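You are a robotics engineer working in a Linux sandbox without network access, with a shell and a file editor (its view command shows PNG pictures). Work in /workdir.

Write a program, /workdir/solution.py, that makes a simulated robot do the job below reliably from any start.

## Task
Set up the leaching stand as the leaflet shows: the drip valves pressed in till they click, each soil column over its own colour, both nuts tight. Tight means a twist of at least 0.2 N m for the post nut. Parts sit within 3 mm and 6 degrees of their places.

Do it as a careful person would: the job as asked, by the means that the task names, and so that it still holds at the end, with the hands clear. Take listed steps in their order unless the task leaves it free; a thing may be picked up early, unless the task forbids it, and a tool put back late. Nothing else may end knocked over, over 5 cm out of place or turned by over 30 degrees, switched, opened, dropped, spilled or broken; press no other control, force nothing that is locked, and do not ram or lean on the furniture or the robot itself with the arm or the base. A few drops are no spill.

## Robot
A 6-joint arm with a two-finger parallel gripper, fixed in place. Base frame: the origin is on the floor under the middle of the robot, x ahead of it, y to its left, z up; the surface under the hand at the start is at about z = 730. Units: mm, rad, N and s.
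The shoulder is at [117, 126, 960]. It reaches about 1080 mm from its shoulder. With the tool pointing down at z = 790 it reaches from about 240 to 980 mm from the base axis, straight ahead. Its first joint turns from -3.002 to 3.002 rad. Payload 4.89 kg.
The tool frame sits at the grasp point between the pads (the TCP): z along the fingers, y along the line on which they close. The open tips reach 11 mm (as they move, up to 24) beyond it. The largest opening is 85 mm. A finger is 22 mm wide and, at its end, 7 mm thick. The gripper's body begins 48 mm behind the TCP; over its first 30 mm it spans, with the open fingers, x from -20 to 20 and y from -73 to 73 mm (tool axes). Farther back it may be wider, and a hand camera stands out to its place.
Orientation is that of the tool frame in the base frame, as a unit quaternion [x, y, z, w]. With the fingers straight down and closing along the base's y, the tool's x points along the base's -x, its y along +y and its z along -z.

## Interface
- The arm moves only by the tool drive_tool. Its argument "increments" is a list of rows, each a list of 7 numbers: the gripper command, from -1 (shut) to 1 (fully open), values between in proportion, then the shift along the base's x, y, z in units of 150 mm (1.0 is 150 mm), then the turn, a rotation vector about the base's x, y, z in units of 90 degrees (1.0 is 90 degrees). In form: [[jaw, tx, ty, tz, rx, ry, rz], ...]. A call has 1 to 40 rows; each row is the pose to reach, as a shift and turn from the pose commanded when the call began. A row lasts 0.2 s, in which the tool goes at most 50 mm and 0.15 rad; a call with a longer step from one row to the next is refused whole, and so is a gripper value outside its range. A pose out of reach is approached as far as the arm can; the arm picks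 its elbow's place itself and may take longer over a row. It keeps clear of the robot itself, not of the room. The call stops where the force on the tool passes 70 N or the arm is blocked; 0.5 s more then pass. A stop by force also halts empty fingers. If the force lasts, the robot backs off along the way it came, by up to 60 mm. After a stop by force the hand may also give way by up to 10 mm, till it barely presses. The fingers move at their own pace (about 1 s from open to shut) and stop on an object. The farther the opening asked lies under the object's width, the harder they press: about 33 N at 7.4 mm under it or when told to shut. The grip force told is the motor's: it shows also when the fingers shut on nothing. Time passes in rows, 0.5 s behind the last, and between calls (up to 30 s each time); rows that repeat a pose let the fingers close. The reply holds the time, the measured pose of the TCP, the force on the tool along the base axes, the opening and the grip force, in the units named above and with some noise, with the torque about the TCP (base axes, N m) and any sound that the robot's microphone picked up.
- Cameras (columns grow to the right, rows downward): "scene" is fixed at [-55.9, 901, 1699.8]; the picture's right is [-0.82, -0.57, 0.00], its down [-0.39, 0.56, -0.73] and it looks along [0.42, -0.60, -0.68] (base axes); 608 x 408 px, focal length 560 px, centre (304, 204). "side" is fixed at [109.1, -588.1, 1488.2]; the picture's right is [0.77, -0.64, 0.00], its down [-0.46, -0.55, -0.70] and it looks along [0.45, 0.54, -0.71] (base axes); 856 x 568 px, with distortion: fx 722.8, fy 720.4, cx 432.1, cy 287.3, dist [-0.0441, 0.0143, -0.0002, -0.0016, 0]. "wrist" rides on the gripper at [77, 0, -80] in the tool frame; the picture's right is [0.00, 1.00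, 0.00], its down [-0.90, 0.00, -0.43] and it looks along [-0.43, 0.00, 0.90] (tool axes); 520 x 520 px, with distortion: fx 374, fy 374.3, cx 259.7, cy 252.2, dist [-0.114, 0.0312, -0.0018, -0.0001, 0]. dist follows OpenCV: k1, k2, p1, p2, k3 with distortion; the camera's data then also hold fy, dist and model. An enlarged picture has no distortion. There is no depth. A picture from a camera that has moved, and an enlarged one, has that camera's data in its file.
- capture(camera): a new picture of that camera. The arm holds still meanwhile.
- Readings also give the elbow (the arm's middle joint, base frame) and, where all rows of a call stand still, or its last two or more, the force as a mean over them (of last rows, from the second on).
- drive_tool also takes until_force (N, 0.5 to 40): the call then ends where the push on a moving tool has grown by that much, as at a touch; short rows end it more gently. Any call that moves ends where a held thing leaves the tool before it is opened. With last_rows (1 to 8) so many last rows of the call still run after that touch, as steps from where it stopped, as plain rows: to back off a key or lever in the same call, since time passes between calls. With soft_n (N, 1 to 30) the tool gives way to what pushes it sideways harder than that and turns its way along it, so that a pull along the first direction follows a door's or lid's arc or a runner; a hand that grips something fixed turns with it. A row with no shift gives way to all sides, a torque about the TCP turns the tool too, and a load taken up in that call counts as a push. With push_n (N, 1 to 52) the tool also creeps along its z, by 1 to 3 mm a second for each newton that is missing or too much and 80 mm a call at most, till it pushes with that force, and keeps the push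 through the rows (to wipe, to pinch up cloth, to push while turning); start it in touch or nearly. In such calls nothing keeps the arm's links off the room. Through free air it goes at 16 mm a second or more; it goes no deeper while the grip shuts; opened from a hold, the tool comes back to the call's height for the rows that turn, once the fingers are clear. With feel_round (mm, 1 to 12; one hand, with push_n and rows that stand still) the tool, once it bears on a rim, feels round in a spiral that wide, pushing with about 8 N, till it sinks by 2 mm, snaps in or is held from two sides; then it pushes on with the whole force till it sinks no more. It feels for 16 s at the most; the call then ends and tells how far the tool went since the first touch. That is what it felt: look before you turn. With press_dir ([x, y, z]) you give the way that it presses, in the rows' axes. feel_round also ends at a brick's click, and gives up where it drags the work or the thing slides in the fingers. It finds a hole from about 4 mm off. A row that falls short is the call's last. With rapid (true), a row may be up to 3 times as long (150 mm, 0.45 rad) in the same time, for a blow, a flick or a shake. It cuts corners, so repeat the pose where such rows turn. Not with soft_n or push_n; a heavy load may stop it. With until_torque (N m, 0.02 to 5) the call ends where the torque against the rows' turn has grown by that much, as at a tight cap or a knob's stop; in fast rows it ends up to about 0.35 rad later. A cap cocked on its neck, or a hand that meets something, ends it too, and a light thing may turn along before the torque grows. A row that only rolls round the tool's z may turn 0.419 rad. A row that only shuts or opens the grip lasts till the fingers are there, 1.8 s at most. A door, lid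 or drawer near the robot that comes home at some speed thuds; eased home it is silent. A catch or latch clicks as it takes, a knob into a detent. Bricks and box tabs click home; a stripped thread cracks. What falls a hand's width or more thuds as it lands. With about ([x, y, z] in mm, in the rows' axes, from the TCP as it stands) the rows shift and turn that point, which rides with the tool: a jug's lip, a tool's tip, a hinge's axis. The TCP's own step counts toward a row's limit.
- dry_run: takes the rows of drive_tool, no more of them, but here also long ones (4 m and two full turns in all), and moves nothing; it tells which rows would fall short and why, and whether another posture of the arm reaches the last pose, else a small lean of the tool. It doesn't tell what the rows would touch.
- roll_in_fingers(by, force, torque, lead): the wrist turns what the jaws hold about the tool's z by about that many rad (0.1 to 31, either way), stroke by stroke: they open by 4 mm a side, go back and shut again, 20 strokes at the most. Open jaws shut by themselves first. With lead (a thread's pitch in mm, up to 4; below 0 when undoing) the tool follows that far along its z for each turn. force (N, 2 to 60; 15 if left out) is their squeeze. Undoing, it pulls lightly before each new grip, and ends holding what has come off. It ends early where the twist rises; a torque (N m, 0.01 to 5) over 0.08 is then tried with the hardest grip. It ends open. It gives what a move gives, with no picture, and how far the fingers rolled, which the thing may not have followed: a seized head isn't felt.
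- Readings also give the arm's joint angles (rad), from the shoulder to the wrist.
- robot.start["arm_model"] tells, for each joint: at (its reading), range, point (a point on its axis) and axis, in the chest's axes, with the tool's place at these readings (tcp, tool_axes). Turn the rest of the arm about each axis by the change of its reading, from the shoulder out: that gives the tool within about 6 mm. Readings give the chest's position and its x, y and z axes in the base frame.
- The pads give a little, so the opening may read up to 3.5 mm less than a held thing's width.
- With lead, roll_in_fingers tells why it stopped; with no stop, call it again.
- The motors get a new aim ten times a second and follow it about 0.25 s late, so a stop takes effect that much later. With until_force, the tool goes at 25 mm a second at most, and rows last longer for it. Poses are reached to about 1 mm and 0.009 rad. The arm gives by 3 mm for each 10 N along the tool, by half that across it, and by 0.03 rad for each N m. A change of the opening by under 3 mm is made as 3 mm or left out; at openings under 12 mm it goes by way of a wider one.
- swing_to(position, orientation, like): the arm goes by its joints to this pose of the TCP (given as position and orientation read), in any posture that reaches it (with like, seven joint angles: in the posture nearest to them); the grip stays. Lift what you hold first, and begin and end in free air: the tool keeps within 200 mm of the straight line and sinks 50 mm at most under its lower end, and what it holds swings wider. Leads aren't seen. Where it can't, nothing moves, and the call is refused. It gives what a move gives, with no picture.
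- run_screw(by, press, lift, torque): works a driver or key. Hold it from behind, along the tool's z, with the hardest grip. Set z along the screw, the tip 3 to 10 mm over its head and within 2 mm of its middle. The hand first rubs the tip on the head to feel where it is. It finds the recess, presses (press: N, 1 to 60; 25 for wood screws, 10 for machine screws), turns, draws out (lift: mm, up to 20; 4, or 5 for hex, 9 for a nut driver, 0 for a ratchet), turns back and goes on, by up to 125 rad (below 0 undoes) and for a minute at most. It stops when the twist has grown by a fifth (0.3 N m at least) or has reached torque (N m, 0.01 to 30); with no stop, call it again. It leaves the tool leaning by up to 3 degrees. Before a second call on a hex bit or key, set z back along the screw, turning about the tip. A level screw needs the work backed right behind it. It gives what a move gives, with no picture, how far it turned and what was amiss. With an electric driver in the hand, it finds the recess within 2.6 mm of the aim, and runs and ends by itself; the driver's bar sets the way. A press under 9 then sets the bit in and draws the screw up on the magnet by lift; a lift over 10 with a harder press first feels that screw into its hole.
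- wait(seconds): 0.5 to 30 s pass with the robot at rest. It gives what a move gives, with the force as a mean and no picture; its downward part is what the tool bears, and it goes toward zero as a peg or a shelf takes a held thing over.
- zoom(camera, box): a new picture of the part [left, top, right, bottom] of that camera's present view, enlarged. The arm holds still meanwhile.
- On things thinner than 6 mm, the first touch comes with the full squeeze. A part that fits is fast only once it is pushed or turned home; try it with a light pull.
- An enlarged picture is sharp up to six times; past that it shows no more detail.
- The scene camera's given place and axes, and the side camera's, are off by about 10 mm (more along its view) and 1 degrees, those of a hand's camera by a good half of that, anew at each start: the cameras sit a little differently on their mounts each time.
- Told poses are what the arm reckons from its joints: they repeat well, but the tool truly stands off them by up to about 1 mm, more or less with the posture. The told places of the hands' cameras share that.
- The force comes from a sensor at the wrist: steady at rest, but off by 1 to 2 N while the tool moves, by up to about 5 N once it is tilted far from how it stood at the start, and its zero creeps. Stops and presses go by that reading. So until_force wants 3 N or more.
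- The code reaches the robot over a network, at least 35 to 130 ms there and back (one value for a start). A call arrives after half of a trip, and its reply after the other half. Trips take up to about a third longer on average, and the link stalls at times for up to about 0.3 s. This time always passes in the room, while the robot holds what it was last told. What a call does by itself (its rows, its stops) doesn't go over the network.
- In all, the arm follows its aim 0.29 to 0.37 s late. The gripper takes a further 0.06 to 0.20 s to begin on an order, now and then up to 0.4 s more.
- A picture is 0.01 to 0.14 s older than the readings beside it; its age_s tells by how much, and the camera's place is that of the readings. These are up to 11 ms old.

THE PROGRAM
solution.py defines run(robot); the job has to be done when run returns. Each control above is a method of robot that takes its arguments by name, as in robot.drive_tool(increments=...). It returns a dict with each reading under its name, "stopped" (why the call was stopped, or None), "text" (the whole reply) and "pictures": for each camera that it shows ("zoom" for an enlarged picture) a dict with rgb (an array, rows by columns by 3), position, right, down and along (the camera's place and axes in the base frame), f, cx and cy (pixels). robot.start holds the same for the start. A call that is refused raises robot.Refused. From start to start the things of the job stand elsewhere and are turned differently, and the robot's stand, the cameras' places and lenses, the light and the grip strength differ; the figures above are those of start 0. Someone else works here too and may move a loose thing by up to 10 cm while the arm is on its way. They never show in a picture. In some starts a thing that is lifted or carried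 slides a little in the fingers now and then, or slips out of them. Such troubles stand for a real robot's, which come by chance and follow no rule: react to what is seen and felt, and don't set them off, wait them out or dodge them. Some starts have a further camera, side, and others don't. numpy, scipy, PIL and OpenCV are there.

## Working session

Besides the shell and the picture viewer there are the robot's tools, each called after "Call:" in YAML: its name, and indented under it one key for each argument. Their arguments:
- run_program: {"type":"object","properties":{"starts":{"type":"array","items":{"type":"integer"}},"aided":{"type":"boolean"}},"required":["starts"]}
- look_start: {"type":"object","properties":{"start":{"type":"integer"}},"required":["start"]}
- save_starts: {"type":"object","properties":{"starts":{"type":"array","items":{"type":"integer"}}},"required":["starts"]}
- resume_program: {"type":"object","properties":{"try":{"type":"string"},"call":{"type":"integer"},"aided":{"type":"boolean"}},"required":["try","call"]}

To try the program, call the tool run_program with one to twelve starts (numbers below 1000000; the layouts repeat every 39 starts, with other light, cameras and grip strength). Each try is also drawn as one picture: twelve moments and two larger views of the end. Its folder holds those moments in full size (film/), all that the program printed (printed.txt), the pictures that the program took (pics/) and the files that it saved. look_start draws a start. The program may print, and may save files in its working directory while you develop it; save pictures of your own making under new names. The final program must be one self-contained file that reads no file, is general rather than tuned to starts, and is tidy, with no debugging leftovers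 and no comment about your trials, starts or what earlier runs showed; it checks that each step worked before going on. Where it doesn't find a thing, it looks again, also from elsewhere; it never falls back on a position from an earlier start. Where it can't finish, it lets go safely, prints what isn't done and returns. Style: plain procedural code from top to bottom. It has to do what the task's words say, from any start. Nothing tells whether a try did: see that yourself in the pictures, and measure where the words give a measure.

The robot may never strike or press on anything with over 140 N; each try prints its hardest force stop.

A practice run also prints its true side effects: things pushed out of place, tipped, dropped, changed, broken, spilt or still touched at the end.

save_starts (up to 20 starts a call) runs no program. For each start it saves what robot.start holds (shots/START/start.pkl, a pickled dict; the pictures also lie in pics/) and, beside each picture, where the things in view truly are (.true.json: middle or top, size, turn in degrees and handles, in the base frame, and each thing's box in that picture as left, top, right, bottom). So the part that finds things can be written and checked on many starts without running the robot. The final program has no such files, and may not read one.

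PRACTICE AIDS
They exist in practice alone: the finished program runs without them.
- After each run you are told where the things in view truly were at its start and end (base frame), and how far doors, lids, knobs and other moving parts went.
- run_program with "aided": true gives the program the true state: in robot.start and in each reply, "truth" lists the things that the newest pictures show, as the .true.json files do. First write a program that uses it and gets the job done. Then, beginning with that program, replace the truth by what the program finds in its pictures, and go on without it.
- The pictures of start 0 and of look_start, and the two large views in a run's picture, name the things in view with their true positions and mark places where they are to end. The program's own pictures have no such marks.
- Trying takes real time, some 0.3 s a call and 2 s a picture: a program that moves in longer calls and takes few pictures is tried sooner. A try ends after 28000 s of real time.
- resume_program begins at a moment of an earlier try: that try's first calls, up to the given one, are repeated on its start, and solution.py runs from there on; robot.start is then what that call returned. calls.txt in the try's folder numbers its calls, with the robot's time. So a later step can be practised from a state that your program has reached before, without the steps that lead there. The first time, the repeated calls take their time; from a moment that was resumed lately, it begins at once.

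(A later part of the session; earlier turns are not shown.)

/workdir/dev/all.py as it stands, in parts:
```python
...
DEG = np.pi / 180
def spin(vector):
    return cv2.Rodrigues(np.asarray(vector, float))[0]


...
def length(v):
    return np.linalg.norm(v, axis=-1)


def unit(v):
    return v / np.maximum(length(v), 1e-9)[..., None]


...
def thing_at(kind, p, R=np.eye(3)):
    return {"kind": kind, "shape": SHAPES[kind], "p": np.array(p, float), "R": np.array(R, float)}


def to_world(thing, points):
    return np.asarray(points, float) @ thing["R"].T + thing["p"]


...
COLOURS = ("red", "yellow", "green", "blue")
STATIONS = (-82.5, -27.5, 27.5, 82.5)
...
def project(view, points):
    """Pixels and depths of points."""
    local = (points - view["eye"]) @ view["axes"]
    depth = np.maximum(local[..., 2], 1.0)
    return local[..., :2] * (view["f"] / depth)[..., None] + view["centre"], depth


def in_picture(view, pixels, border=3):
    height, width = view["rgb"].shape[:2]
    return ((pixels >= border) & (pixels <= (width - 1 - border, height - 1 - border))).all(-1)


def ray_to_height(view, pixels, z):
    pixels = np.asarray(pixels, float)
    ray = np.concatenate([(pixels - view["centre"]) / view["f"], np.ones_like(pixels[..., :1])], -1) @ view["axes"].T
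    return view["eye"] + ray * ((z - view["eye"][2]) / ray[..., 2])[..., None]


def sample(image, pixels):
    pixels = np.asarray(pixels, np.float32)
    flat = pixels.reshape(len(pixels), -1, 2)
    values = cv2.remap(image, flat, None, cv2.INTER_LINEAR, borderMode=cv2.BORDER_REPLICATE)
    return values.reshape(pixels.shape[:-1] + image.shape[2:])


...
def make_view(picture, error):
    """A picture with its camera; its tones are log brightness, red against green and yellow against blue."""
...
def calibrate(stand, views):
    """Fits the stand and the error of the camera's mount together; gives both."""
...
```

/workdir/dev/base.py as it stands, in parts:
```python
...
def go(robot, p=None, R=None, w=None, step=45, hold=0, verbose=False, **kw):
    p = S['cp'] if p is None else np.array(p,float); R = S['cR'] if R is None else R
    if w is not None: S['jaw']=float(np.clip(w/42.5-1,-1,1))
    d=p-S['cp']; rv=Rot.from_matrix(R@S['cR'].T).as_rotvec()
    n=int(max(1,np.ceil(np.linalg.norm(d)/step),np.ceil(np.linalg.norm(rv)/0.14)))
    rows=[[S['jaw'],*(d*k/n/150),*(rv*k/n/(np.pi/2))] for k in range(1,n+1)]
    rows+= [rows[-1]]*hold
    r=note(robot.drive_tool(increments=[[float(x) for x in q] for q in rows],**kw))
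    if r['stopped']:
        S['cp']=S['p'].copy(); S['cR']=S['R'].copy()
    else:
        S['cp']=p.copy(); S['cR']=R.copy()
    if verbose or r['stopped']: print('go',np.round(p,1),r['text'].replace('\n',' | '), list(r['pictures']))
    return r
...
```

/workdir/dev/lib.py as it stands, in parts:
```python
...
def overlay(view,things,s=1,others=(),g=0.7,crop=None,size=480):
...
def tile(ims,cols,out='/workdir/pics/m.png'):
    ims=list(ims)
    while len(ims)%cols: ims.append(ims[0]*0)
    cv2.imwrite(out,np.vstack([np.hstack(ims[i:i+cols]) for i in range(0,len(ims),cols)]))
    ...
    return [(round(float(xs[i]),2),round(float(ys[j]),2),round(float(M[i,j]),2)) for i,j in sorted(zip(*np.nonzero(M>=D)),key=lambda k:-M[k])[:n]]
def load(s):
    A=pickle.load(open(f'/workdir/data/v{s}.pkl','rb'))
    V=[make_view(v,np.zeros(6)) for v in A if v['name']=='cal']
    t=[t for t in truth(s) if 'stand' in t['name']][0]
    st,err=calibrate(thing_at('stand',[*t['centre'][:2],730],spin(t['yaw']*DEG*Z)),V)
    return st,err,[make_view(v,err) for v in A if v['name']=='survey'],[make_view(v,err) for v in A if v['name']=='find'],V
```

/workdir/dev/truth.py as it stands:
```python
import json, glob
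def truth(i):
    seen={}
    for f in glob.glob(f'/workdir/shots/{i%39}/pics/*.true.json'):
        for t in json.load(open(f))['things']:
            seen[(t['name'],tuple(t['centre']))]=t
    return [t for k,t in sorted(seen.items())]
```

View /workdir/pics/m.png

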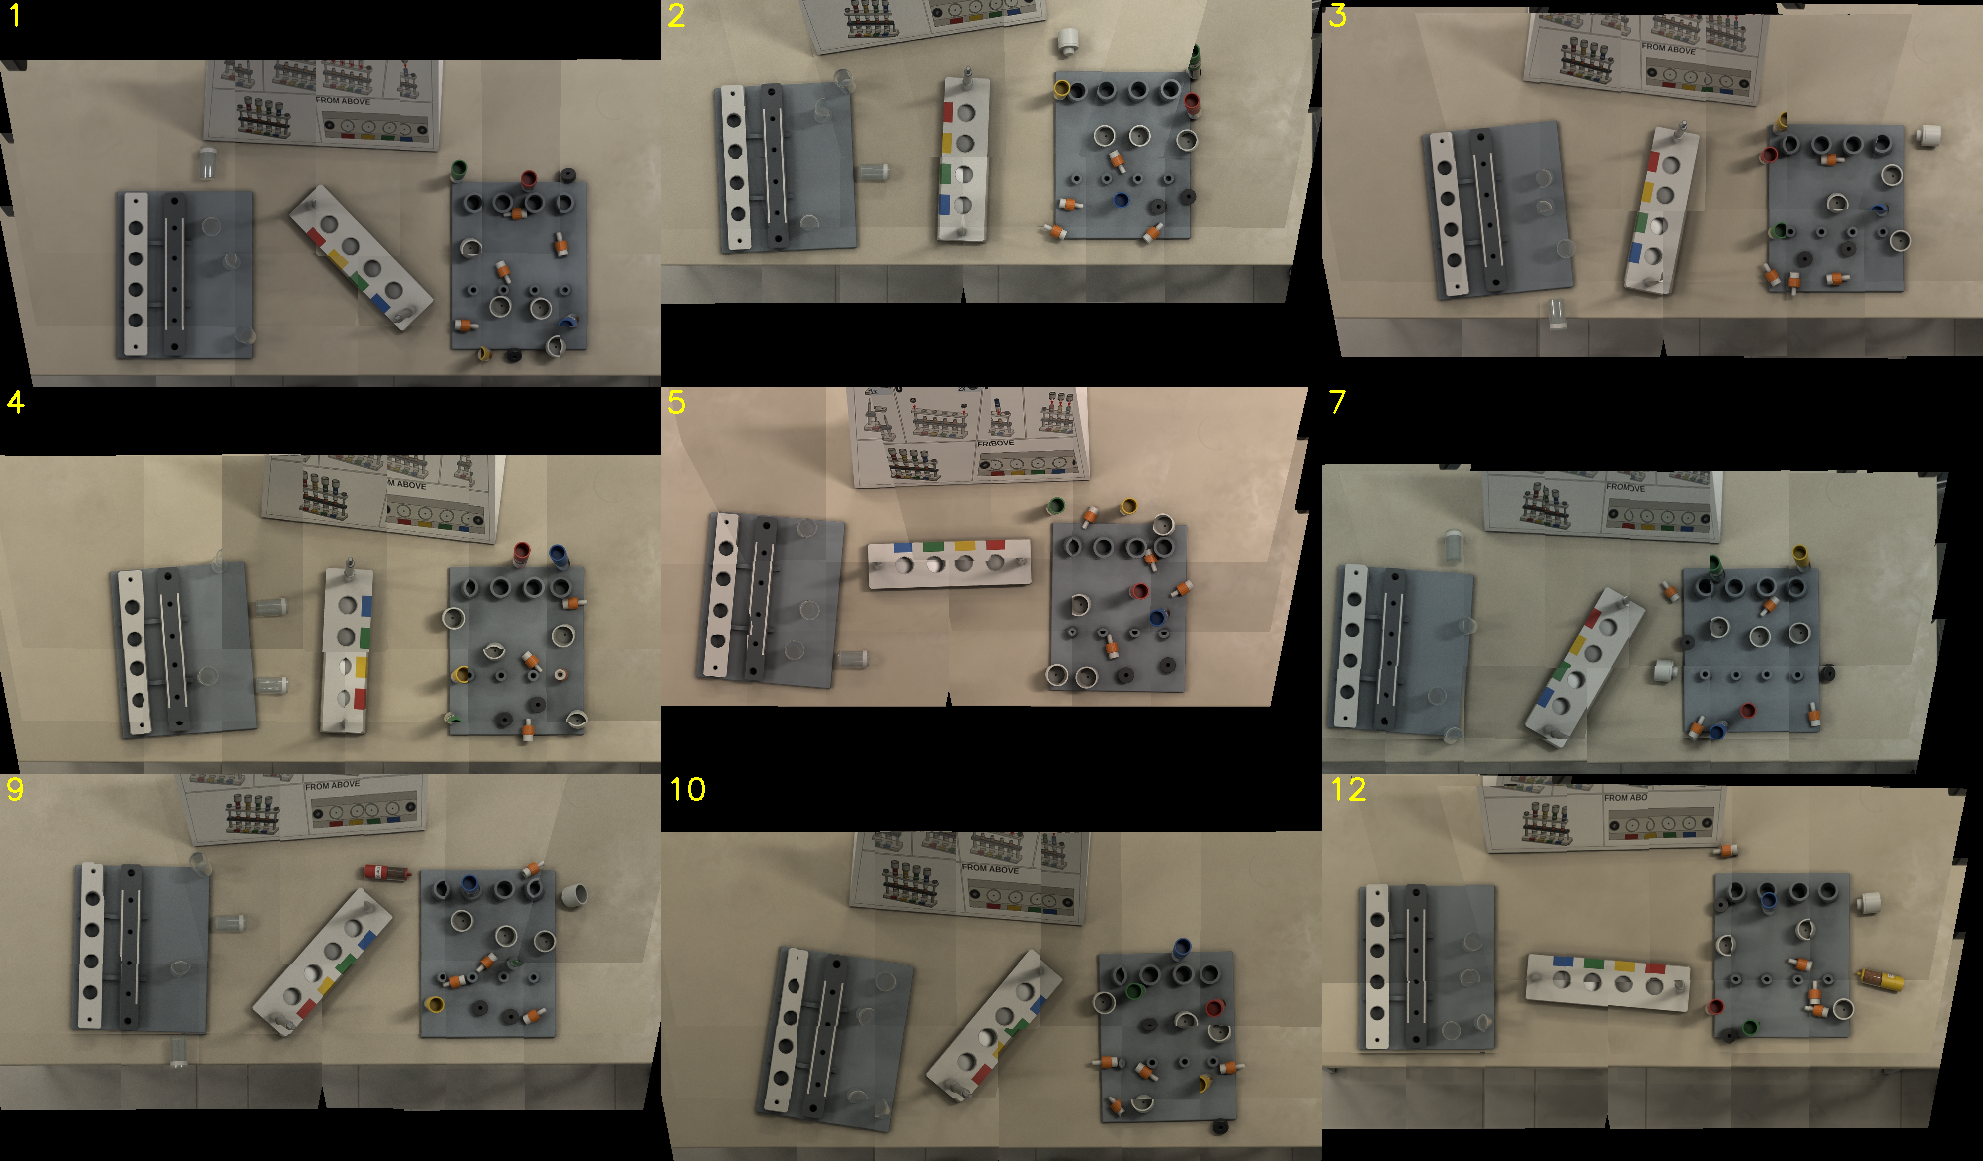

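View /workdir/pics/m2.png

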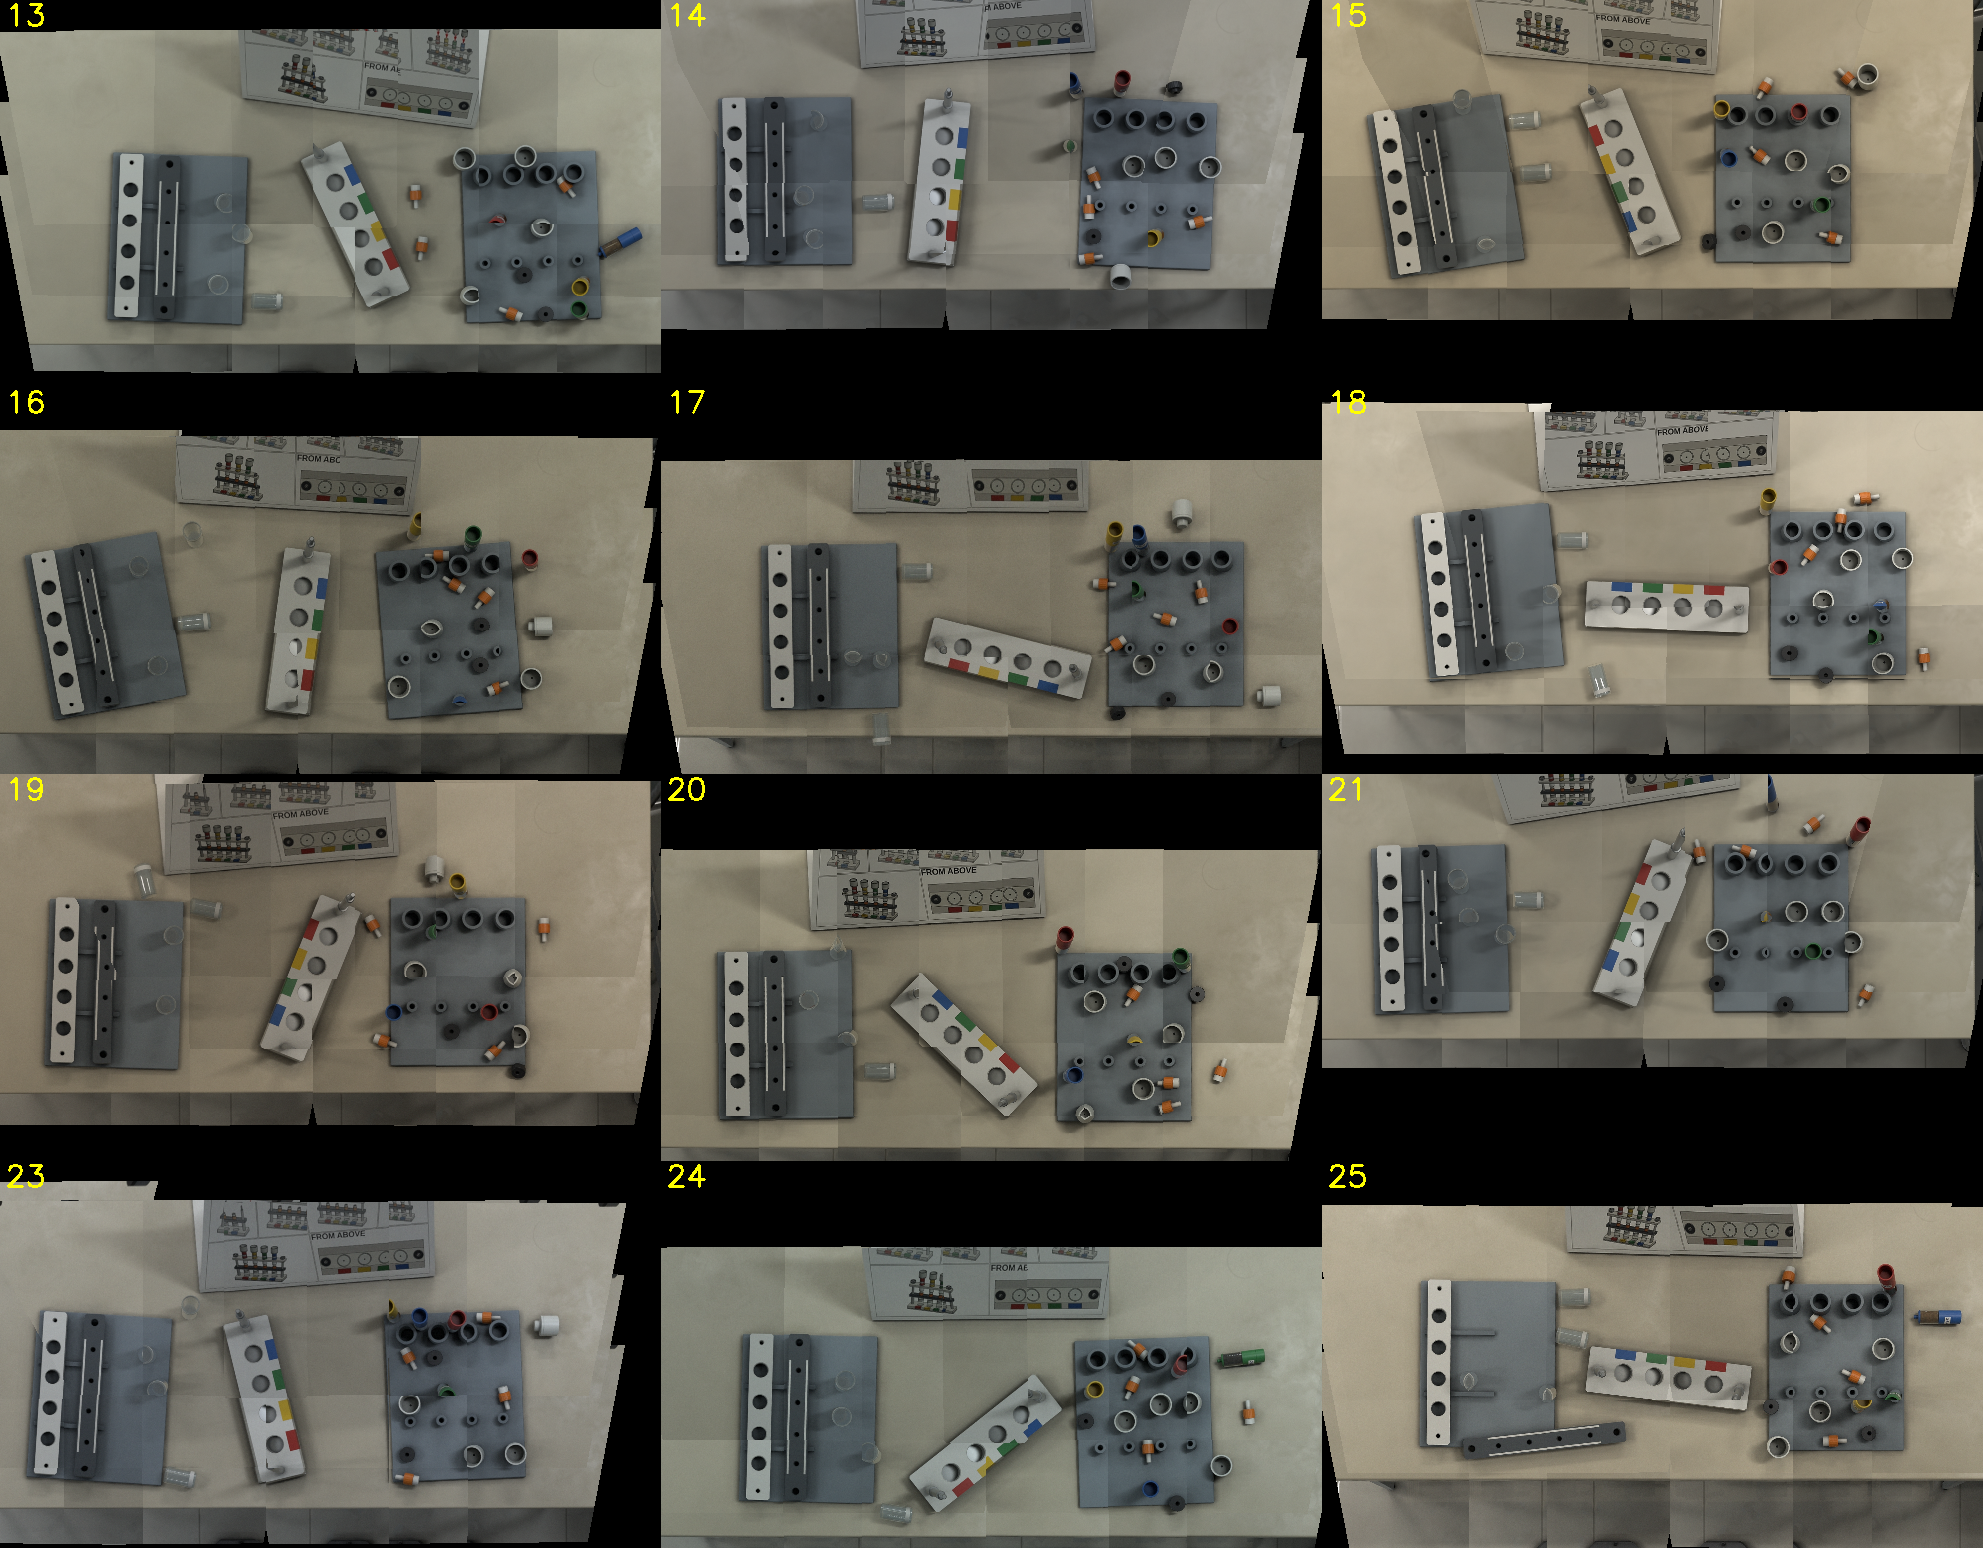

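```bash
cd /workdir/dev; cat > cache.py <<'EOF'
from lib import *
out={}
for s in range(26):
    A=pickle.load(open(f'/workdir/data/v{s}.pkl','rb'))
    V=[make_view(v,np.zeros(6)) for v in A if v['name']=='cal']
    t=[t for t in truth(s) if 'stand' in t['name']][0]
    st,err=calibrate(thing_at('stand',[*t['centre'][:2],730],spin(t['yaw']*DEG*Z)),V)
    out[s]=(st['p'],st['R'],err)
pickle.dump(out,open('cal.pkl','wb'))
EOF
python cache.py; python - <<'EOF'
import re
s=open('lib.py').read()
i=s.index('def load(s)')
s=s[:i]+'''def load(s):
    A=pickle.load(open(f'/workdir/data/v{s}.pkl','rb'))
    p,R,err=pickle.load(open('/workdir/dev/cal.pkl','rb'))[s]
    return (thing_at('stand',p,R),err)+tuple([make_view(v,err) for v in A if v['name']==n] for n in ('survey','find','cal'))
'''
open('lib.py','w').write(s)
EOF
cat > t3.py <<'EOF'
from lib import *
st,err,V,F,C=load(0)
tile([overlay(v,[],s=1.2) for v in (F[0],F[1],C[0])],3)
import collections
D=collections.defaultdict(list)
def tone(P,V):
    o=[]
    for v in V:
        u,d=project(v,P); k=in_picture(v,u)
        if k.all(): o.append(np.median(sample(v['tones'],u),0))
    return o
for s in range(0,26):
    st,err,V,F,C=load(s)
    D['deck']+=tone(to_world(st,[(x,28,22) for x in STATIONS]),V)
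    for c,x in zip(COLOURS,STATIONS): D['patch '+c]+=tone(to_world(st,[(x+k,-32,22) for k in (-8,0,8)]),V)
    D['table']+=tone(to_world(st,[(0,70,0),(0,-70,0),(30,70,0)]),V)
    for t in truth(s):
        c=np.array(t['centre'])
        if 'column' in t['name'] and t['tilt']==0: D[t['name']]+=tone(c+[(0,0,z) for z in (10,20,30,40)],V)
        if 'drip' in t['name']: D['valve']+=tone(c+[(x,y,3) for x in(-3,0,3) for y in (-3,0,3)],V)
        if 'cup' in t['name']: D['cup%d'%(t['tilt']>0)]+=tone(c+[(x,y,10) for x in(-9,0,9) for y in (-9,0,9)],V)
        if 'valve bar' in t['name']: D['vbar']+=tone(c+[(x,y,6) for x in(-5,0,5) for y in (-5,0,5)],V)
for k,v in D.items():
    v=np.array(v); h=np.degrees(np.arctan2(v[:,2],v[:,1])); print('%20s'%k,'L',np.percentile(v[:,0],[1,50,99]),'hue',np.percentile((h+20)%360-20,[1,10,50,90,99]).round(),'sat',np.percentile(length(v[:,1:]),[1,50,99]))
EOF
python t3.py
```

```text
                deck L [4.93 5.1  5.25] hue [ 66.  67.  79. 221. 228.] sat [0.02 0.06 0.12]
           patch red L [4.02 4.35 4.63] hue [33. 36. 38. 40. 42.] sat [0.37 0.76 0.91]
        patch yellow L [4.48 4.72 4.93] hue [79. 80. 82. 83. 85.] sat [0.6  0.98 1.16]
         patch green L [4.1  4.38 4.64] hue [136. 142. 151. 165. 168.] sat [0.22 0.37 0.44]
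          patch blue L [4.15 4.45 4.71] hue [ 80. 242. 244. 248. 251.] sat [0.08 0.56 0.72]
               table L [4.81 4.91 5.06] hue [66. 66. 74. 76. 92.] sat [0.11 0.2  0.24]
    blue soil column L [3.56 3.85 4.43] hue [223. 243. 247. 254. 260.] sat [0.17 0.44 0.67]
               valve L [4.24 4.53 4.74] hue [59. 61. 64. 66. 67.] sat [0.54 0.91 1.14]
   green soil column L [3.33 3.81 4.27] hue [124. 136. 148. 164. 176.] sat [0.14 0.29 0.4 ]
     red soil column L [3.28 3.87 4.27] hue [28. 34. 37. 40. 41.] sat [0.26 0.59 0.81]
                cup0 L [3.77 4.14 4.53] hue [ 65.  75.  87. 180. 216.] sat [0.03 0.08 0.14]
                cup1 L [4.74 5.02 5.25] hue [ 70.  74.  83. 147. 223.] sat [0.03 0.07 0.12]
                vbar L [4.17 4.36 4.58] hue [ 39.  74. 198. 241. 259.] sat [0.   0.03 0.11]
  yellow soil column L [3.75 4.1  4.49] hue [75. 77. 80. 82. 84.] sat [0.48 0.83 1.07]
```

View /workdir/pics/m.png

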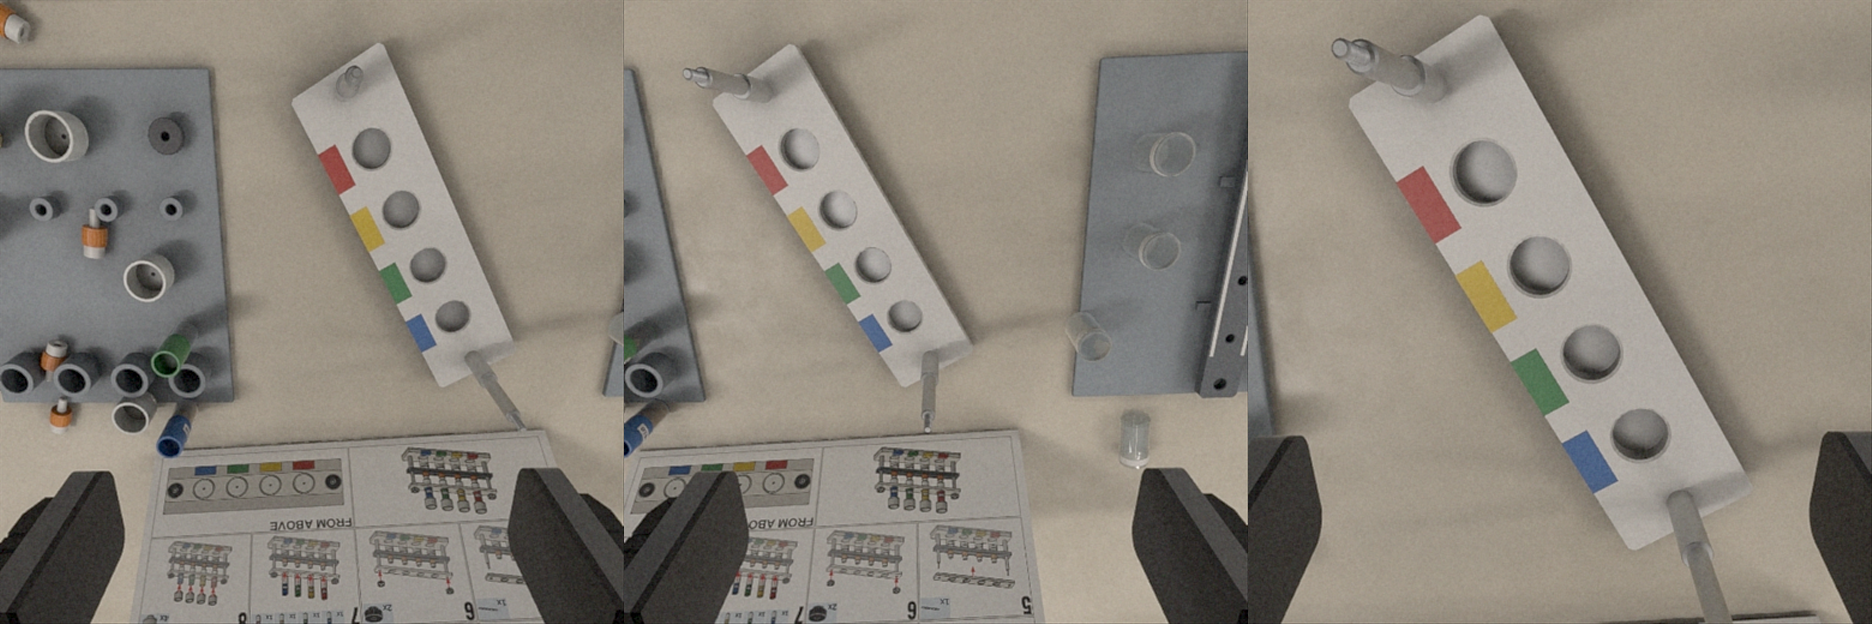

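```bash
cd /workdir/dev; cat > t4.py <<'EOF'
from lib import *
import json
st,err,V,F,C=load(0)
def tri(obs):
    A=np.zeros((3,3));b=np.zeros(3)
    for v,u in obs:
        d=unit(v['axes']@np.r_[(np.array(u)-v['centre'])/v['f'],1]); M=np.eye(3)-np.outer(d,d); A+=M; b+=M@v['eye']
    return np.linalg.solve(A,b)
P=[tri([(F[0],np.array(a)/1.2),(F[1],(np.array(b)-(624,0))/1.2)]) for a,b in (((543,430),(1017,429)),((366,517),(817,532)),((459,512),(925,528)),((351,443),(822,442)))]
print(np.array(P))
a=ray_to_height(F[0],np.array([543,430])/1.2,733); b=ray_to_height(F[0],np.array([156,446])/1.2,733); print(a,b,length(a-b))
# rectify with several leans and compare
y=unit(a-b); x=np.cross(y,Z); o=(a+b)/2
print([( (p-o)@x,(p-o)@y,p[2]-733) for p in P])
lean=np.arctan2((P[1]-o)@x,P[1][2]-733); print(lean/DEG)
up=np.sin(lean)*x+np.cos(lean)*Z
A,B=np.meshgrid(np.arange(230,-230,-.5),np.arange(320,-20,-.5)); W=o+A[...,None]*y+B[...,None]*up
S0=pickle.load(open('/workdir/shots/0/start.pkl','rb'))['pictures']
ims=[]
for v in (F[0],make_view(S0['side'],np.zeros(6))):
    im=sample(v['rgb'],project(v,W)[0])[:,:,::-1].copy()
    for k in range(-200,201,50): cv2.putText(im,str(k),(int((230-k)*2),675),0,.4,(0,0,255)); cv2.line(im,(int((230-k)*2),650),(int((230-k)*2),665),(0,0,255))
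    for k in range(0,301,50): cv2.putText(im,'_'+str(k),(0,int((320-k)*2)),0,.4,(0,0,255))
    ims.append(im)
tile(ims,2)
EOF
python t4.py
```

```text
[[735.72 222.35 733.02]
 [772.94  26.44 838.22]
 [798.01 123.9  803.29]
 [740.2   16.45 750.85]]
[735.49 222.3  733.  ] [ 754.77 -194.72  733.  ] 417.4678357015204
[(np.float64(0.24008432686435738), np.float64(208.76723962914988), np.float64(0.02106200377136247)), (np.float64(28.36959677424608), np.float64(11.345307510032274), np.float64(105.21995049627333)), (np.float64(57.9084711250949), np.float64(107.5465749863307), np.float64(70.29498779763014)), (np.float64(-4.803219345391339), np.float64(2.886303465802934), np.float64(17.85329432722085))]
15.08937848737558
```

View /workdir/pics/m.png

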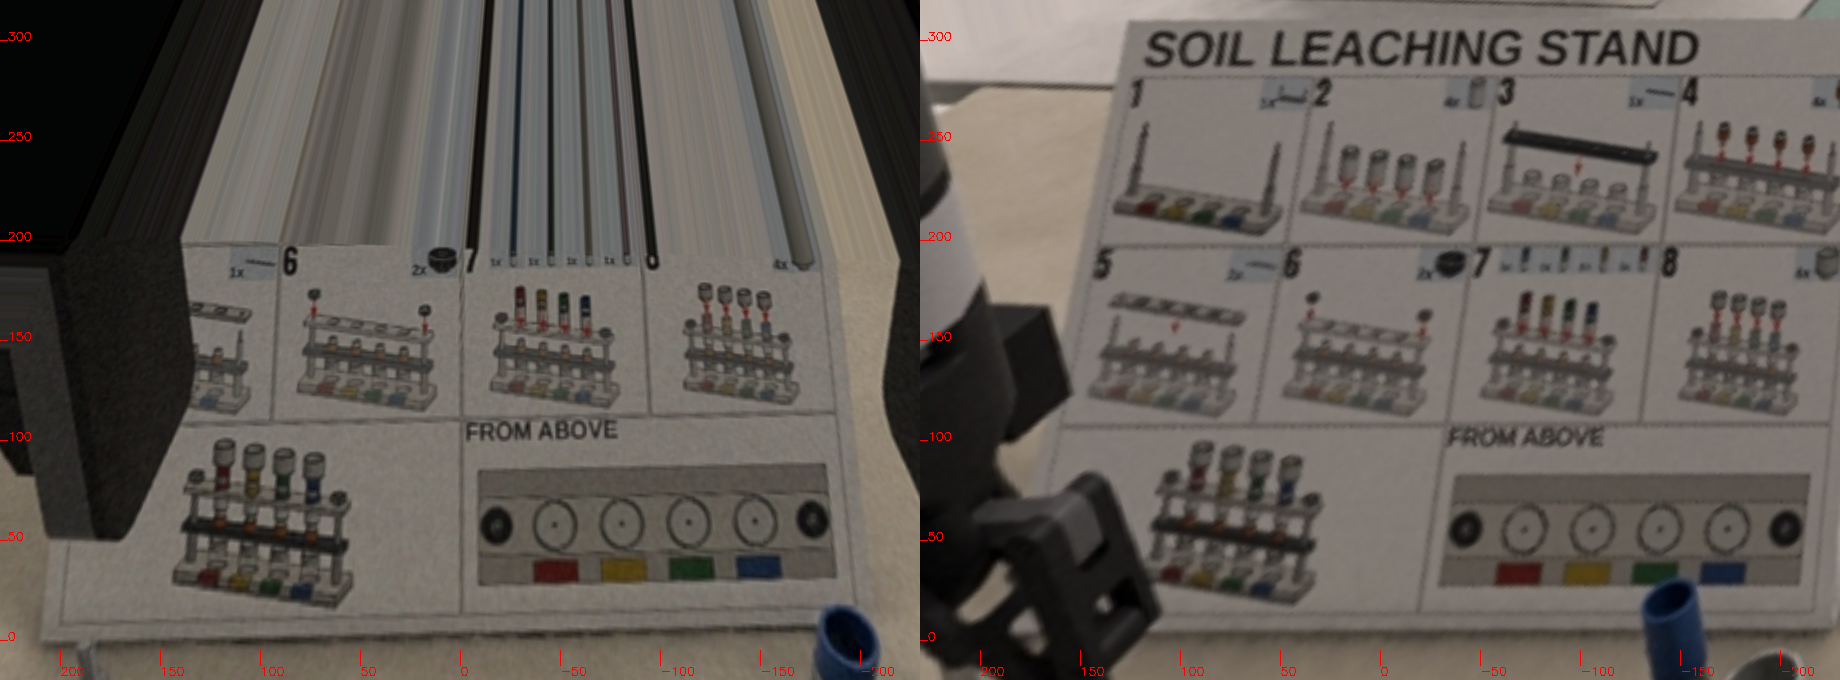

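```bash
cd /workdir/dev; cat >> t4.py <<'EOF'
from scipy.optimize import least_squares
def back(px,k): return project((F[0],make_view(S0['side'],np.zeros(6)))[k],o+(230-(px[0]-920*k)/2)*y+(320-px[1]/2)*up)[0]
pts=[(42,641),(61,623),(461,612),(461,416),(272,420),(651,413),(835,412),(280,244),(464,247),(644,250),(819,254)]
U=np.array([back(p,0) for p in pts])
def model(q):
    w,a,b,c,d=q[5:10]; L=np.array([(w,0),(a,b),(0,b),(0,c),(a/2,c),(-a/2,c),(-a,c),(a/2,d),(0,d),(-a/2,d),(-a,d)])
    R=spin(q[3]*Z)@spin(q[4]*Y); return np.c_[0*L[:,0],L]@R.T+q[:3]
def res(q):
    W=model(q); return np.r_[(project(F[0],W)[0]-U).ravel(),(project(F[1],W[[0,3]])[0]-(np.array([(1017,429),(817,532)])-(624,0))/1.2).ravel()]
r=least_squares(res,[*o,0,0.4,210,200,8,110,200]); print(r.x,r.x[3:5]/DEG,np.abs(r.fun).max())
EOF
python t4.py | tail -1
```

```text
[749.69  15.13 726.38   0.05   0.52 209.77 202.42   9.18 101.07 183.21] [ 2.74 29.97] 3.1710587879907735
```

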